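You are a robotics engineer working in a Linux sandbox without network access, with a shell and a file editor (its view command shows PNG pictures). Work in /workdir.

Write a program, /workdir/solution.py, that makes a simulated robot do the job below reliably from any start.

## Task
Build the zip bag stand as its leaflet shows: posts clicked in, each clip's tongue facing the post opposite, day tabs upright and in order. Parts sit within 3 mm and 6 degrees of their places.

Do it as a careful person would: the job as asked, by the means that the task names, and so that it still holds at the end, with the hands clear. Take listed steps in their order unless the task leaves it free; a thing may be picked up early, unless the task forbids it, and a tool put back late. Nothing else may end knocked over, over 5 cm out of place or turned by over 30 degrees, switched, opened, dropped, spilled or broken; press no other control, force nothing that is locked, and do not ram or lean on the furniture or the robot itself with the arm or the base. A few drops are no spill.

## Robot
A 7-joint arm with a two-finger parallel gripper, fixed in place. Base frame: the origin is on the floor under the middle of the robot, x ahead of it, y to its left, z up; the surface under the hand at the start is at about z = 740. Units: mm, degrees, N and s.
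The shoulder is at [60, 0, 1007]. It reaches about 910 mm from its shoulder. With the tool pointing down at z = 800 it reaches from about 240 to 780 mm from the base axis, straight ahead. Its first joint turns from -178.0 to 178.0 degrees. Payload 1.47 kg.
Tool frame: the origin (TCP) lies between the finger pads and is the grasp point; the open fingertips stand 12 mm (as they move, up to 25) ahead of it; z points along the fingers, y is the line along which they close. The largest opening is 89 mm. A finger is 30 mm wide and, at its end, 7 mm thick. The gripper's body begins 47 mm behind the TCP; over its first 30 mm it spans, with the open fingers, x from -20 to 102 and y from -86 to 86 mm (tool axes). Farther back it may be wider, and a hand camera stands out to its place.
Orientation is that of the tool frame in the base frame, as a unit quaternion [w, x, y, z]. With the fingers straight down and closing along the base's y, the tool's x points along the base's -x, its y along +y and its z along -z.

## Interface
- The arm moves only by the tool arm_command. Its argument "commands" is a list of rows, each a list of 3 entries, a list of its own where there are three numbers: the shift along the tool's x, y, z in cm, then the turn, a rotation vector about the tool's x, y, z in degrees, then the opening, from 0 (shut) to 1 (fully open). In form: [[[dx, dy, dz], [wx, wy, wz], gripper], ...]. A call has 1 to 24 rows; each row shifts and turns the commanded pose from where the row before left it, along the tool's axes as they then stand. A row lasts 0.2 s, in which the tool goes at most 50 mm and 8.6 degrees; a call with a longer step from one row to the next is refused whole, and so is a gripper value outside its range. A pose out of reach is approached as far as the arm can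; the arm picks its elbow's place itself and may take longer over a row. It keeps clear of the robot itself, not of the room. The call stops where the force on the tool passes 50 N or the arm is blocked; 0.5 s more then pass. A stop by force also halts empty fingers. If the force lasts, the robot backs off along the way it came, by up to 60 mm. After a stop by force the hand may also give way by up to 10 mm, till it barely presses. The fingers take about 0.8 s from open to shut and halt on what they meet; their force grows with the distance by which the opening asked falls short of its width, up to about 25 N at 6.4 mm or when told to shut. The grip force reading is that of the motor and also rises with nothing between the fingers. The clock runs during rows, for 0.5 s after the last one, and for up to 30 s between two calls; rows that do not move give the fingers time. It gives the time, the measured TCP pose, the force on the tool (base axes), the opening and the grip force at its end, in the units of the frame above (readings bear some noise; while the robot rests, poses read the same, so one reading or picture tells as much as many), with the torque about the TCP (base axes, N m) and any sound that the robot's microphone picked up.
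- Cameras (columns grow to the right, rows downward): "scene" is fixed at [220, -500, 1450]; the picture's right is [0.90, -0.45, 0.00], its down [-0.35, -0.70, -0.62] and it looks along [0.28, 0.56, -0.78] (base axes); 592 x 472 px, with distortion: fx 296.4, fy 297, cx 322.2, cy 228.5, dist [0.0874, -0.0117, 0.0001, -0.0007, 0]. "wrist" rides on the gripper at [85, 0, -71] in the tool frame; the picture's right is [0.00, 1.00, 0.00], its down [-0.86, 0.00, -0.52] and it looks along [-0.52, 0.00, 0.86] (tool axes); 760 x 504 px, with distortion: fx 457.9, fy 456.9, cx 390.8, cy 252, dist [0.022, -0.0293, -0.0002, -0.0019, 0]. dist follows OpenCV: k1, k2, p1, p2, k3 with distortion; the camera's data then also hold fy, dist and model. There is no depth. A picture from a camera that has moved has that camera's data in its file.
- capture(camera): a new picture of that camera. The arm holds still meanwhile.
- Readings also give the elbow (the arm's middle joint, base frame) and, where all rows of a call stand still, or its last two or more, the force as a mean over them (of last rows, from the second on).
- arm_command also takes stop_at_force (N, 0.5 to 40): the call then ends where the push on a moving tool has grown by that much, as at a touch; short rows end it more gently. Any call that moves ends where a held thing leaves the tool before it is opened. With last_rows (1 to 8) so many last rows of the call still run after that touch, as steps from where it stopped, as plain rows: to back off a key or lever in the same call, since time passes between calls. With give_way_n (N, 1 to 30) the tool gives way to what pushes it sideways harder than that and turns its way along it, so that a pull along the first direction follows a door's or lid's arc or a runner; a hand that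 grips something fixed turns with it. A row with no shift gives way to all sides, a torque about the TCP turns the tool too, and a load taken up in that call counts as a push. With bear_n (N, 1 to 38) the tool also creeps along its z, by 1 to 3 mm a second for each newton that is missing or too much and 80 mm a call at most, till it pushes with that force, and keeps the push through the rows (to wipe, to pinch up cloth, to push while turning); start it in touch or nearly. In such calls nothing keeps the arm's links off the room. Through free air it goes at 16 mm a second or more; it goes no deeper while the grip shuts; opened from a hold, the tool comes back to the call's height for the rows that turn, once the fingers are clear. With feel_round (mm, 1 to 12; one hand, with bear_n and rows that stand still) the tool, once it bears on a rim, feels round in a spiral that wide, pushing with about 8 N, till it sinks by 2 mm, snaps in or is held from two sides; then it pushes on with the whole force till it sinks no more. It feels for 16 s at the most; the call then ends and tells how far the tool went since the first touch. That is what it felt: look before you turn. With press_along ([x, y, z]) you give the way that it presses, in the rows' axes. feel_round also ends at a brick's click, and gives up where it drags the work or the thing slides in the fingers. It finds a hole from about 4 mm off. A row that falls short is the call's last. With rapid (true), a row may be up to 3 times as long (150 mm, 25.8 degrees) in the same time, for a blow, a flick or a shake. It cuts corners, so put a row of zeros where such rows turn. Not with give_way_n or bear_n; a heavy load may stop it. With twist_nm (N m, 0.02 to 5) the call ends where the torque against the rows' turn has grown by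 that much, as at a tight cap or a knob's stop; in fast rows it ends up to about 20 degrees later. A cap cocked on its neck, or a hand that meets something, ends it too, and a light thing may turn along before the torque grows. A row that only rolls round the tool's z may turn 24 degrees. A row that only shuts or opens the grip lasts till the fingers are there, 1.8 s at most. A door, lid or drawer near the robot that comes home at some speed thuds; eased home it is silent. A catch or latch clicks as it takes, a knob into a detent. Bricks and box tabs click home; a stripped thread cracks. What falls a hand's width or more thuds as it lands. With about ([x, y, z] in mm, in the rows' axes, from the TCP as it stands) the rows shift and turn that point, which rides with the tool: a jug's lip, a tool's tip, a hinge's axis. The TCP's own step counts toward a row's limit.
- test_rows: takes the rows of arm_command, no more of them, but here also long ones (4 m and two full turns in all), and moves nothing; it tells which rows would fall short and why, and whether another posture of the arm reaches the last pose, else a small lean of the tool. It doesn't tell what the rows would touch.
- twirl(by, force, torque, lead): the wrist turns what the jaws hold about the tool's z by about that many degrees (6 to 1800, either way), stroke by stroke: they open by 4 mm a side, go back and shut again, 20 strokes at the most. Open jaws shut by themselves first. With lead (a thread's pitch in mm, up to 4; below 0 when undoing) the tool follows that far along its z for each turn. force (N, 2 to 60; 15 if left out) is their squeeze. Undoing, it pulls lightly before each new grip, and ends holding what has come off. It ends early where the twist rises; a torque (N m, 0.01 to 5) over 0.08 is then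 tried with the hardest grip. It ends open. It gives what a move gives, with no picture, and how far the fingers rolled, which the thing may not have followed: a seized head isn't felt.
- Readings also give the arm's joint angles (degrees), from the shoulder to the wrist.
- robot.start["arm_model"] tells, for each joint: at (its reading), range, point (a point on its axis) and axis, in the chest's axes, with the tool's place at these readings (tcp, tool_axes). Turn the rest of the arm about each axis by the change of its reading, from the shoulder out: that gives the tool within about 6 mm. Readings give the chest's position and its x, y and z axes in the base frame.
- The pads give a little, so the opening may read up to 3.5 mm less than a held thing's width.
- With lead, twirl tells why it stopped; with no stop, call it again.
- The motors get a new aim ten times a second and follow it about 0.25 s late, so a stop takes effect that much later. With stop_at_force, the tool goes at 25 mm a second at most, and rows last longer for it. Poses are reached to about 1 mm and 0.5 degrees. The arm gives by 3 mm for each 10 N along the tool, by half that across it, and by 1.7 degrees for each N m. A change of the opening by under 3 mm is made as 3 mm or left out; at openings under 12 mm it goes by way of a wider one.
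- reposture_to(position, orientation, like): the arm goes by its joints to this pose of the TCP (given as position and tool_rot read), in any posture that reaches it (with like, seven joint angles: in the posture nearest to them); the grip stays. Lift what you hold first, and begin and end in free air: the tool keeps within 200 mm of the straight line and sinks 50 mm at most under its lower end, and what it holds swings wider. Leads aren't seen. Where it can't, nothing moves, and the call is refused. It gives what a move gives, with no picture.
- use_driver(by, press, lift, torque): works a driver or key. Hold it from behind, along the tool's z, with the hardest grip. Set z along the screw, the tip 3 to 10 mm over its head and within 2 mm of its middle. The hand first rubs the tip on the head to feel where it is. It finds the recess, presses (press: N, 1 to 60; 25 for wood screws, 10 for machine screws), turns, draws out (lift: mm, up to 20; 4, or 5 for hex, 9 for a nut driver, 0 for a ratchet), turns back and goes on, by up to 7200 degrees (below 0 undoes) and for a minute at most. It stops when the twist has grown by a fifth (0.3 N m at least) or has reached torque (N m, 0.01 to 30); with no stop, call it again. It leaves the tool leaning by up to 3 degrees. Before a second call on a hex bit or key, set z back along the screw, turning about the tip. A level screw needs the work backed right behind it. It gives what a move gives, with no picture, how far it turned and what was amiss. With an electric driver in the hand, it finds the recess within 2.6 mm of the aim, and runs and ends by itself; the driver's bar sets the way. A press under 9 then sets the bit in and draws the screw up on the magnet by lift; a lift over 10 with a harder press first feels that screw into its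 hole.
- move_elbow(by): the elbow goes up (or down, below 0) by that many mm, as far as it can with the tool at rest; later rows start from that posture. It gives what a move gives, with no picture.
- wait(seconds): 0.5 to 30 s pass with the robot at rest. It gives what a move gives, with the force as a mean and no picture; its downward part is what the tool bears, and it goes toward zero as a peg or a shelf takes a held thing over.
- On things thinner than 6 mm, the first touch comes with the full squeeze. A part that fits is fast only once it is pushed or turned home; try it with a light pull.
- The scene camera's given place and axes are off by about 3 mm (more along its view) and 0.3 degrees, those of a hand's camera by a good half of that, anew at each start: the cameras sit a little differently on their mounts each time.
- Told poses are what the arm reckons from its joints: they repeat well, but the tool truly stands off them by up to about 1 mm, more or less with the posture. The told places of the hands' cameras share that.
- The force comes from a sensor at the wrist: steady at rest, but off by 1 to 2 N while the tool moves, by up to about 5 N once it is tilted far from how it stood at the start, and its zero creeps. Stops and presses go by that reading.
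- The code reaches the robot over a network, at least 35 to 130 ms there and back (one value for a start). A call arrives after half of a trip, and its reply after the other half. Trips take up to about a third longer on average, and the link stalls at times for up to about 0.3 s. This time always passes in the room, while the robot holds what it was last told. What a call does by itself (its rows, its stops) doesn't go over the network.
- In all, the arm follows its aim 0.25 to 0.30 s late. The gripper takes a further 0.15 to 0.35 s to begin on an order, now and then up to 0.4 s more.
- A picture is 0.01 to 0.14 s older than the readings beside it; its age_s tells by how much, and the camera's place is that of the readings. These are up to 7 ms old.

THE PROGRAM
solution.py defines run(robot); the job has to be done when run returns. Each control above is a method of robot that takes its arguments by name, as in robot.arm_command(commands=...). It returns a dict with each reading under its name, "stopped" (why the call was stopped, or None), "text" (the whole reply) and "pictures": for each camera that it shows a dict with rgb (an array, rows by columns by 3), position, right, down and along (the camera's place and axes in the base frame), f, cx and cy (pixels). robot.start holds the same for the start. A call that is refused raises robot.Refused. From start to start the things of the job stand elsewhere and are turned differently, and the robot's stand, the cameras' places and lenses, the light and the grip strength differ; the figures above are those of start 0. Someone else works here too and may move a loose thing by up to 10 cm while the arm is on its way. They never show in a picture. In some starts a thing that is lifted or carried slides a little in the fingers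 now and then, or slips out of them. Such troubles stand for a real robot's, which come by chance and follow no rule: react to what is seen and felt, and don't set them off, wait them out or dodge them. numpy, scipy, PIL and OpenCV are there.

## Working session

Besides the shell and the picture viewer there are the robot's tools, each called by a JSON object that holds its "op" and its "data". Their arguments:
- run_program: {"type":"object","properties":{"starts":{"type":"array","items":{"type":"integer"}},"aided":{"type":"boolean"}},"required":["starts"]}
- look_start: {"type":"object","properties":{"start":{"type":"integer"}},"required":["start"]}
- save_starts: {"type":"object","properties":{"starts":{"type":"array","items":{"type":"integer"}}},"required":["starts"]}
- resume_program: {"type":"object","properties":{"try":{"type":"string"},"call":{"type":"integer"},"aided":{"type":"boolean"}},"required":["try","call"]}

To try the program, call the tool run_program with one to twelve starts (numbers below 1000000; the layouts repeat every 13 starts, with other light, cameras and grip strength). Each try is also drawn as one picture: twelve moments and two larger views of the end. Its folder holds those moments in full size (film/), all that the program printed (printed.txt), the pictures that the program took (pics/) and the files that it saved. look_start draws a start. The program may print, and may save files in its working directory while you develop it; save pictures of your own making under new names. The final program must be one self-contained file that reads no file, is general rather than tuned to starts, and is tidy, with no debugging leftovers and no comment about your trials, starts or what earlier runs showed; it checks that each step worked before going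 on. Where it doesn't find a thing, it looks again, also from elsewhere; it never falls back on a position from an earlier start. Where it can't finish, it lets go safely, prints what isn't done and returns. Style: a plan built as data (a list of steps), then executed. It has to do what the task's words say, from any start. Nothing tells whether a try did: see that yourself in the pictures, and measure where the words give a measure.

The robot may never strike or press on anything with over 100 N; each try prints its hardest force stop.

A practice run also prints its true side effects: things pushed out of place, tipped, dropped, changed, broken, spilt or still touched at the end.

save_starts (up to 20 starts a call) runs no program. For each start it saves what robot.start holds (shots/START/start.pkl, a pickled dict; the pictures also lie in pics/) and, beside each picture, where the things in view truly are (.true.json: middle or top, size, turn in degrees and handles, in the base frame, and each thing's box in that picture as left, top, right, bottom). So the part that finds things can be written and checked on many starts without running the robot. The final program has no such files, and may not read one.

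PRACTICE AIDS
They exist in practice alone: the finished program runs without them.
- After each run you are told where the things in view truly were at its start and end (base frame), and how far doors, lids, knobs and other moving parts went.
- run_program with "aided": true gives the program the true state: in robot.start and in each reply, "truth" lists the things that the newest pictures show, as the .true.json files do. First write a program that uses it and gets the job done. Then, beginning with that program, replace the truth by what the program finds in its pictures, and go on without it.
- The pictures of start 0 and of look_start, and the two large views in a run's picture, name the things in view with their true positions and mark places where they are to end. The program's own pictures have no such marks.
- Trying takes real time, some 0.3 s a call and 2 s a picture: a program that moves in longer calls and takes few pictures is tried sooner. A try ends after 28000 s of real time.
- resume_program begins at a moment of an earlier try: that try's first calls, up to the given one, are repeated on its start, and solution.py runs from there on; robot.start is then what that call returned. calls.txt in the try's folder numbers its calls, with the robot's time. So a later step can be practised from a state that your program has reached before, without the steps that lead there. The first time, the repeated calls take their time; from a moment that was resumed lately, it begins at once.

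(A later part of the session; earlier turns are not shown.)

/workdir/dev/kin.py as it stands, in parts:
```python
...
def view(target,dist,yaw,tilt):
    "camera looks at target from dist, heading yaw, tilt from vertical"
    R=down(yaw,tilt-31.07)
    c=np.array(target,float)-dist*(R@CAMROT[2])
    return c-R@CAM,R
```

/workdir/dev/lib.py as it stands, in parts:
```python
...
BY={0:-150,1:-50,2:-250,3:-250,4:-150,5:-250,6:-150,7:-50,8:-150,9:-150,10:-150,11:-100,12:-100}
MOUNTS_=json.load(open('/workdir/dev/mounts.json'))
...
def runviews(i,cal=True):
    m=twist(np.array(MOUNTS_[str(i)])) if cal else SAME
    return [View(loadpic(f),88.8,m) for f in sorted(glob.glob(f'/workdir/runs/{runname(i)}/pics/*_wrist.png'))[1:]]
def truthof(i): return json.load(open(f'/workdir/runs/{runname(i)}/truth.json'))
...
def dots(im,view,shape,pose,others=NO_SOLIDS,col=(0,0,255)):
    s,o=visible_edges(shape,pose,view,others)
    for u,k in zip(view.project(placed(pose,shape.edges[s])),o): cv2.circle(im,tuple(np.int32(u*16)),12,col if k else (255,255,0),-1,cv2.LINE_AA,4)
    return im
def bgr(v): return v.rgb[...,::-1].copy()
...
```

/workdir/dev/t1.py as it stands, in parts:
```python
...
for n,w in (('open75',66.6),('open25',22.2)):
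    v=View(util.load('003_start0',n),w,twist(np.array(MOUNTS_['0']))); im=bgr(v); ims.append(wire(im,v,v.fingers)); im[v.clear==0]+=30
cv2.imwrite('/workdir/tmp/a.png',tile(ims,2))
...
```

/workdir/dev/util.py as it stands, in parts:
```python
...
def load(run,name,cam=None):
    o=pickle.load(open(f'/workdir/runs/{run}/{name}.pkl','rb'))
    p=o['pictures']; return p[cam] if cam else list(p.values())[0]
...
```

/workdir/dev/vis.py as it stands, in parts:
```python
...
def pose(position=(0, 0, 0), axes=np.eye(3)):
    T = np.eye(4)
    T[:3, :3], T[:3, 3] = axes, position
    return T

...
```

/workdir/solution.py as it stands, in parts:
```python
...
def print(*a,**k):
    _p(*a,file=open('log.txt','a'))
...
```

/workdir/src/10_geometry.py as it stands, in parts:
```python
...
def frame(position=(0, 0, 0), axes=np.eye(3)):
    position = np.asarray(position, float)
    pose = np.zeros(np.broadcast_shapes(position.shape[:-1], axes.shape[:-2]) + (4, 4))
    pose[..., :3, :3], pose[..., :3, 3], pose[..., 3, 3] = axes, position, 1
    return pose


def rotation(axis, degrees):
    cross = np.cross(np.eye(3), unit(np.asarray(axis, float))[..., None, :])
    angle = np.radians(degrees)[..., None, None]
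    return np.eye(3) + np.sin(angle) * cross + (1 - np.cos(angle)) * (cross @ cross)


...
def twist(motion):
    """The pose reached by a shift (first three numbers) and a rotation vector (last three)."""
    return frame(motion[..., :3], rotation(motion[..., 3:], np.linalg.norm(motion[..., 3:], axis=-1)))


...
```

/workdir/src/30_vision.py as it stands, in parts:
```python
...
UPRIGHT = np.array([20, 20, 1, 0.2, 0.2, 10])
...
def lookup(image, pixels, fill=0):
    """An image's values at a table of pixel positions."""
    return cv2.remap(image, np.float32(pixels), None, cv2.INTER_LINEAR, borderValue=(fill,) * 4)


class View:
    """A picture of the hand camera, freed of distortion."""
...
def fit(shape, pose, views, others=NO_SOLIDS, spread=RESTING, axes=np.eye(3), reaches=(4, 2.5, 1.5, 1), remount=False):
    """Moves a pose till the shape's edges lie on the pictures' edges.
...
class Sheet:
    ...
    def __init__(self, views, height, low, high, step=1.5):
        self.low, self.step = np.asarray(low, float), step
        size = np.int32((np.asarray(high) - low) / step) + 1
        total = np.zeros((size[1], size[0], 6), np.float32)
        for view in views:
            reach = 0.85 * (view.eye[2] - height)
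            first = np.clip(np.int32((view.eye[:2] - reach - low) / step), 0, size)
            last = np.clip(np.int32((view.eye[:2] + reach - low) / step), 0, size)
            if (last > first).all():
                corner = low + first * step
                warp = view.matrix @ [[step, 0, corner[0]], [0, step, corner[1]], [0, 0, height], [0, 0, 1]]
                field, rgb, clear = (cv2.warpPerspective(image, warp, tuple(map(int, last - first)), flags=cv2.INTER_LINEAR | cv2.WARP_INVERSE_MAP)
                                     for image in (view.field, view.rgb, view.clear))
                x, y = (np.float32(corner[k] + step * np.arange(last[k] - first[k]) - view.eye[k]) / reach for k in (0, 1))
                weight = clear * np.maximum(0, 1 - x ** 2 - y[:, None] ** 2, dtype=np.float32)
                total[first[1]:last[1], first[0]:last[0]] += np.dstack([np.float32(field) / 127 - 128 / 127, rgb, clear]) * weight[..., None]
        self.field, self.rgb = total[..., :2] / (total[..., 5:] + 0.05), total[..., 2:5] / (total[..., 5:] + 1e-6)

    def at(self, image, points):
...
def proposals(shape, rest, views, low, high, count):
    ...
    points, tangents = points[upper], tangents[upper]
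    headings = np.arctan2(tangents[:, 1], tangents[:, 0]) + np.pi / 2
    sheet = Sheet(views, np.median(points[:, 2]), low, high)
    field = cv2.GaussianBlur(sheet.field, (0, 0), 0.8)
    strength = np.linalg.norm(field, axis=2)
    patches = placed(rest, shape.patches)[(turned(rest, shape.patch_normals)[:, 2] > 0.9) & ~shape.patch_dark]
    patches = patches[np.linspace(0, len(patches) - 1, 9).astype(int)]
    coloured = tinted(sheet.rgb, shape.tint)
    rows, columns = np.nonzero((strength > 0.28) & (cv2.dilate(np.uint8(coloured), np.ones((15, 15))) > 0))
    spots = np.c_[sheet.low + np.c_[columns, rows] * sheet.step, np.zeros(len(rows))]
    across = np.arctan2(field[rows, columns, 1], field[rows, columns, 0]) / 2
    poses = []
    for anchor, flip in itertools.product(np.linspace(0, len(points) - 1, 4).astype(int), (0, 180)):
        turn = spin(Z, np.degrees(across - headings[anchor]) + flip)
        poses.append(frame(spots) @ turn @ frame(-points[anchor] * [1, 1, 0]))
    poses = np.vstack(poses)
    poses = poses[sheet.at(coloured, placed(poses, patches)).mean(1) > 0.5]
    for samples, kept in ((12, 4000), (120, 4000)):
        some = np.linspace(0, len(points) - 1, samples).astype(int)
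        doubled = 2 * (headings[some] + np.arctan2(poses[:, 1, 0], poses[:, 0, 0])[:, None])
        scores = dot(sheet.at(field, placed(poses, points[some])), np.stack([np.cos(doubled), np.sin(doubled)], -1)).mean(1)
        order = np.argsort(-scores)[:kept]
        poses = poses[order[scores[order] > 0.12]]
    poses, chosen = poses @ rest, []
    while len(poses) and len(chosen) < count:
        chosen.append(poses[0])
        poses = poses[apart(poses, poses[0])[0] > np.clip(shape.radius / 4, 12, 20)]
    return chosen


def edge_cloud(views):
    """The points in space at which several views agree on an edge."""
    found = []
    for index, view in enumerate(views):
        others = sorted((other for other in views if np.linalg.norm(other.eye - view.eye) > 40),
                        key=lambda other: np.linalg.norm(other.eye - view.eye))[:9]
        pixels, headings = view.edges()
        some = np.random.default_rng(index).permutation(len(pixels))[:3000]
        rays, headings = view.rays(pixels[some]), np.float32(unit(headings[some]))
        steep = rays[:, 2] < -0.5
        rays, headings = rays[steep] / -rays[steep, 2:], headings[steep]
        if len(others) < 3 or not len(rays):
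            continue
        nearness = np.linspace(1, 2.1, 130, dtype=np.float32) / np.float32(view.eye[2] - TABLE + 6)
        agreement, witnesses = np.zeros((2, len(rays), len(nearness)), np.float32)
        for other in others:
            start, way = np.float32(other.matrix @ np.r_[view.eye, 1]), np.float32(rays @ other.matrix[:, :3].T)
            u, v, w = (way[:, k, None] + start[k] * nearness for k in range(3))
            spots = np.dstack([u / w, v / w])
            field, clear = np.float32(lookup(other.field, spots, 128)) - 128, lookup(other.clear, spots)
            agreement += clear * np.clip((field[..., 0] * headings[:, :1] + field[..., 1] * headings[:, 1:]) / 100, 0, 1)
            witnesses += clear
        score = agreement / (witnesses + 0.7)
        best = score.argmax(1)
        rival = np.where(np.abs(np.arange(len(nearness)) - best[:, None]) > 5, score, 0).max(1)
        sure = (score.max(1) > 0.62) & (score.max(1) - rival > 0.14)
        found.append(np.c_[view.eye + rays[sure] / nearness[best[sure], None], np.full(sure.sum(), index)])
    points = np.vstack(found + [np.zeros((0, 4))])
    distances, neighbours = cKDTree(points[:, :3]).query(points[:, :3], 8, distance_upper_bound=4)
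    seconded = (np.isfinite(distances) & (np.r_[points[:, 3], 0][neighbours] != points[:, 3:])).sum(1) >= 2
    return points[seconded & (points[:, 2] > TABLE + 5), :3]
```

View /workdir/tmp/a.png

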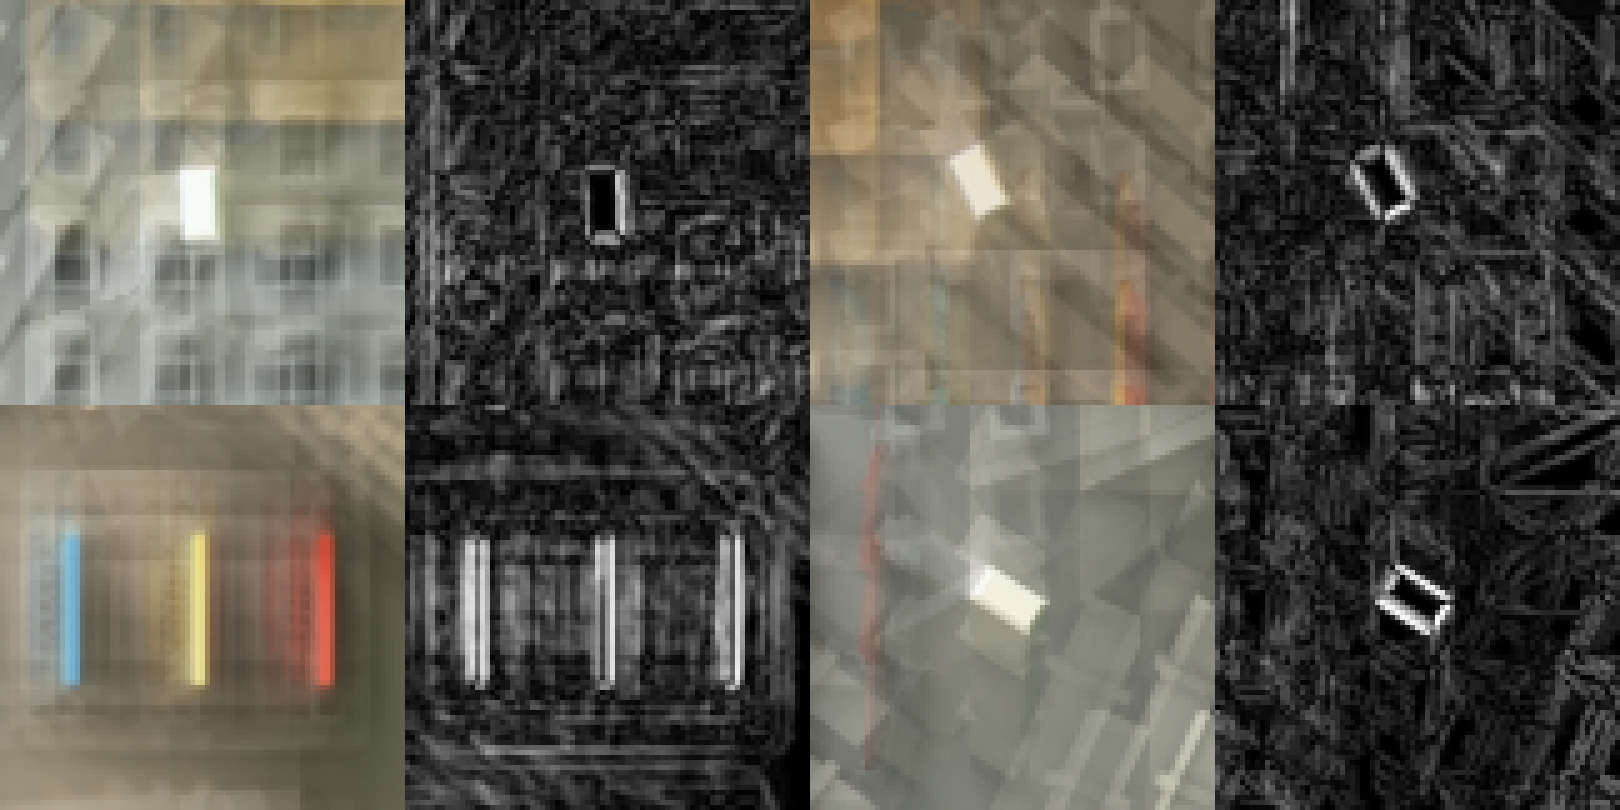

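View /workdir/tmp/b.png

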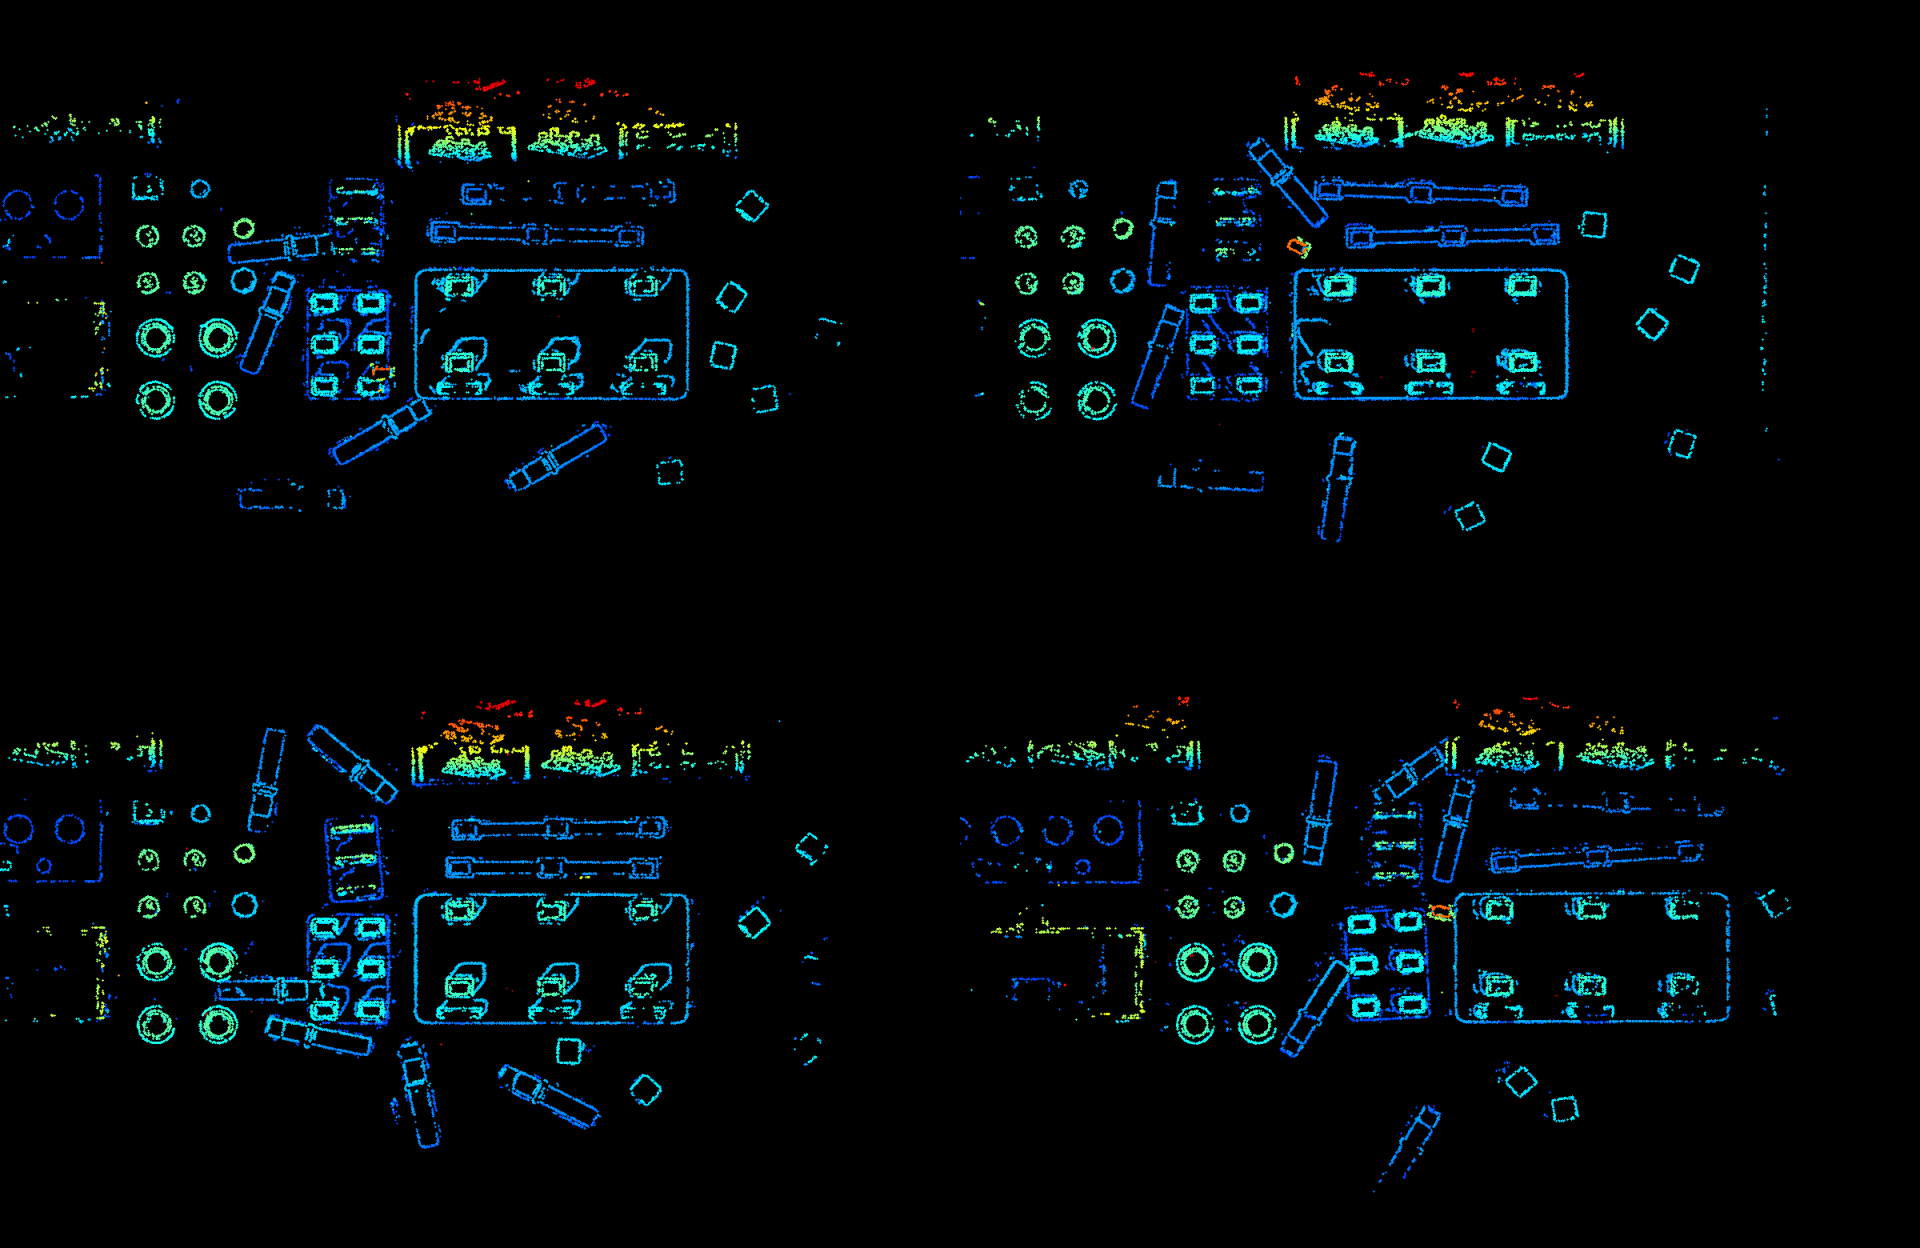

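```bash
cd /workdir && python3 - <<'EOF'
s=open('src/30_vision.py').read()
s=s.replace('''        self.field, self.rgb = total[..., :2] / (total[..., 5:] + 0.05), total[..., 2:5] / (total[..., 5:] + 1e-6)
''','''        self.weight = total[..., 5]
        self.field, self.rgb = total[..., :2] / (total[..., 5:] + 0.8), total[..., 2:5] / (total[..., 5:] + 1e-6)
''')
s=s.replace("(strength > 0.28)","(strength > 0.2)").replace("scores[order] > 0.12","scores[order] > 0.1")
s=s.replace('''            field, clear = np.float32(lookup(other.field, spots, 128)) - 128, lookup(other.clear, spots)
            agreement += clear * np.clip((field[..., 0] * headings[:, :1] + field[..., 1] * headings[:, 1:]) / 100, 0, 1)
            witnesses += clear
        score = agreement / (witnesses + 0.7)
''','''            bearing = 2 * np.arctan2(*(other.eye - view.eye)[1::-1])
            crosswise = np.float32(np.sqrt(0.51 + 0.49 * headings @ [[np.cos(bearing)], [np.sin(bearing)]]))
            field, weight = np.float32(lookup(other.field, spots, 128)) - 128, lookup(other.clear, spots) * crosswise
            agreement += weight * np.clip((field[..., 0] * headings[:, :1] + field[..., 1] * headings[:, 1:]) / 100, 0, 1)
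            witnesses += weight
        score = agreement / (witnesses + 1)
''')
s=s.replace("(score.max(1) > 0.62) & (score.max(1) - rival > 0.14)","(score.max(1) > 0.6) & (score.max(1) - rival > 0.14)").replace("[:3000]","[:4500]").replace("key=lambda other: np.linalg.norm(other.eye - view.eye))[:9]","key=lambda other: np.linalg.norm(other.eye - view.eye))[:11]")
open('src/30_vision.py','w').write(s)
EOF
cat > dev/t3.py <<'EOF'
from lib import *
ims=[]
for i in range(13):
    V=runviews(i)[:24]; [v.field for v in V]; t0=time.process_time(); C=edge_cloud(V)
    st=[t['centre'] for t in truthof(i) if 'post' in t['name'] and t['tilt']<10]
    ph=(C[:,2]>805)&(C[:,0]<800)&(C[:,1]<BY[i]+520)
    print(i,len(C),'%.1f'%(time.process_time()-t0),end=' ')
    P=C[ph]; T=cKDTree(P); n=np.array([len(x) for x in T.query_ball_point(P,12)]) if len(P) else np.zeros(0)
    print('high',len(P),'sparse',[(tuple(p.round().astype(int).tolist()),int(k)) for p,k in zip(P,n) if k<25][:14])
    im=np.zeros((780,1200,3),np.uint8); C=C[np.argsort(C[:,2])]
    col=cv2.applyColorMap(np.uint8(np.clip(np.sqrt((C[:,2]-740)/220),0,1)*255)[None],cv2.COLORMAP_JET)[0]
    for p,k in zip(C,col): cv2.circle(im,(int(540-p[1]),int(1010-p[0])),1,k.tolist(),-1)
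    if i in (0,7,10,3): ims.append(im)
cv2.imwrite('/workdir/tmp/b.png',cv2.resize(tile(ims,2),None,fx=.8,fy=.8,interpolation=3))
import util
m=twist(np.array(MOUNTS_['0'])); ims=[]
vs=[View(util.load(r,n),w,m) for r,n,w in (('003_start0','tab0',88.8),('006_start0','tpre',62),('003_start0','rack0',88.8),('003_start0','rack1',88.8),('007_start0','rpre',31),('007_start0','spre',44))]
for sh,T,k in ((HOLDER,frame((734.6,95.3,740),rotation(Z,-90)),(0,1)),(RACK,frame((579.3,105.4,740),rotation(Z,90)),(2,5)),(RAIL,frame((717.5,-131.6,747),rotation(Z,-91.3)),(4,)),(BASE,frame((592.5,-149.5,740),rotation(Z,-90)),(4,))):
    for j in k:
        v=vs[j]; mt=fit(sh,T,[v],spread=UPRIGHT); print(sh.name,mt.support,mt.pose[:3,3]); ims.append(dots(bgr(v),v,sh,mt.pose))
cv2.imwrite('/workdir/tmp/a.png',tile(ims,3))
EOF
python3 dev/t3.py
```

```text
0 30675 2.6 high 99 sparse [((555, 33, 843), 4), ((523, 65, 843), 8), ((550, 47, 806), 7), ((523, 64, 843), 8), ((549, 47, 806), 7), ((522, 65, 841), 8), ((546, 47, 806), 7), ((522, 65, 841), 8), ((522, 70, 841), 8), ((522, 69, 841), 8), ((555, 33, 841), 5), ((556, 33, 841), 5), ((547, 73, 811), 5), ((546, 73, 811), 5)]
1 28965 2.6 high 100 sparse [((579, 194, 901), 6), ((534, -30, 814), 1), ((563, 229, 886), 4), ((563, 230, 884), 4), ((577, 193, 900), 6), ((576, 194, 900), 6), ((577, 194, 901), 6), ((563, 231, 884), 4), ((563, 231, 884), 4), ((579, 193, 901), 6), ((578, 193, 901), 6), ((612, 171, 950), 1), ((565, 139, 828), 4), ((724, -103, 806), 2)]
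2 29950 2.5 high 223 sparse [((535, -239, 806), 1), ((534, -344, 811), 10), ((533, -349, 811), 10), ((533, -348, 811), 10), ((533, -354, 811), 9), ((533, -352, 811), 10), ((615, -53, 806), 23), ((614, -53, 806), 21), ((533, -348, 811), 10), ((533, -351, 811), 10), ((533, -352, 811), 10), ((533, -350, 811), 10), ((613, -53, 806), 20), ((533, -341, 811), 9)]
3 28838 2.7 high 140 sparse [((535, -351, 808), 5), ((535, -349, 808), 5), ((535, -353, 808), 5), ((535, -350, 808), 5), ((535, -353, 808), 5), ((643, -54, 805), 8), ((644, -52, 805), 8), ((598, -41, 813), 3), ((641, -61, 805), 8), ((642, -56, 805), 8), ((641, -60, 805), 8), ((536, 185, 937), 1), ((597, -41, 813), 3), ((578, 84, 932), 1)]
4 31198 2.6 high 32 sparse [((534, -93, 946), 1), ((499, 97, 900), 1), ((577, 87, 902), 4), ((543, -95, 954), 1), ((576, 86, 901), 4), ((538, -38, 962), 7), ((540, -39, 961), 7), ((534, -26, 809), 3), ((541, 85, 901), 1), ((534, -26, 809), 3), ((539, -40, 964), 7), ((540, -38, 962), 7), ((539, -39, 964), 7), ((539, -41, 964), 7)]
5 25958 2.5 high 8 sparse [((575, -21, 902), 1), ((672, -268, 865), 6), ((673, -267, 863), 6), ((673, -268, 865), 6), ((673, -266, 865), 6), ((621, -203, 948), 1), ((673, -267, 863), 6), ((673, -267, 863), 6)]
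6 31651 2.5 high 6 sparse [((536, -17, 952), 1), ((553, -154, 951), 5), ((553, -155, 951), 5), ((553, -154, 951), 5), ((553, -155, 951), 5), ((553, -155, 951), 5)]
7 31820 2.4 high 204 sparse [((534, -45, 807), 12), ((534, -45, 807), 13), ((533, -56, 807), 9), ((533, -56, 807), 10), ((535, 21, 950), 1), ((533, -57, 807), 6), ((534, -154, 807), 1), ((533, 61, 808), 7), ((534, -37, 808), 10), ((534, -43, 808), 9), ((534, -56, 808), 10), ((553, -114, 958), 5), ((555, 139, 840), 1), ((534, -42, 808), 9)]
8 33422 2.5 high 5 sparse [((534, -255, 808), 2), ((535, -256, 811), 2), ((699, -89, 825), 2), ((698, -86, 825), 2), ((777, 98, 805), 1)]
9 29074 2.8 high 21 sparse [((533, -148, 811), 1), ((576, 89, 904), 8), ((577, 88, 904), 8), ((573, 89, 903), 8), ((572, 90, 903), 8), ((548, 64, 814), 3), ((572, 89, 906), 8), ((575, 89, 906), 8), ((572, 89, 906), 8), ((548, 63, 811), 3), ((671, -87, 942), 2), ((571, 88, 902), 8), ((551, 28, 806), 1), ((505, -153, 959), 1)]
10 34304 2.8 high 14 sparse [((486, -20, 962), 3), ((490, -19, 962), 3), ((534, -143, 811), 1), ((569, 87, 900), 3), ((486, -20, 963), 3), ((571, 88, 897), 3), ((570, 87, 899), 3), ((693, -186, 818), 7), ((693, -185, 818), 7), ((693, -185, 818), 7), ((693, -184, 818), 7), ((693, -189, 818), 7), ((693, -186, 818), 7), ((693, -188, 818), 7)]
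11 32030 2.7 high 174 sparse [((533, -15, 943), 1), ((543, 46, 960), 2), ((532, 12, 805), 1), ((651, 338, 899), 6), ((651, 340, 901), 6), ((651, 341, 901), 6), ((543, 48, 960), 2), ((715, -144, 829), 3), ((716, -138, 827), 3), ((716, -139, 829), 3), ((794, 143, 805), 2), ((794, 143, 805), 2), ((686, -64, 808), 1), ((651, 338, 900), 6)]
12 31430 2.6 high 49 sparse [((521, -12, 818), 1), ((490, 312, 869), 19), ((533, -40, 808), 1), ((488, 311, 870), 17), ((490, 311, 869), 21), ((491, 308, 874), 24), ((488, 311, 870), 18), ((489, 311, 870), 18), ((491, 308, 872), 24), ((485, 310, 870), 16)]
tab holder 0.5511363636363636 [735.78  95.14 740.71]
tab holder 0.5170454545454546 [735.67  95.31 740.47]
post rack 0.7362110311750599 [579.44 104.74 739.99]
post rack 0.7199017199017199 [580.09 104.88 739.96]
rail 0.7898089171974523 [ 718.22 -132.41  747.3 ]
base 0.5172413793103449 [ 592.   -149.68  740.18]
```

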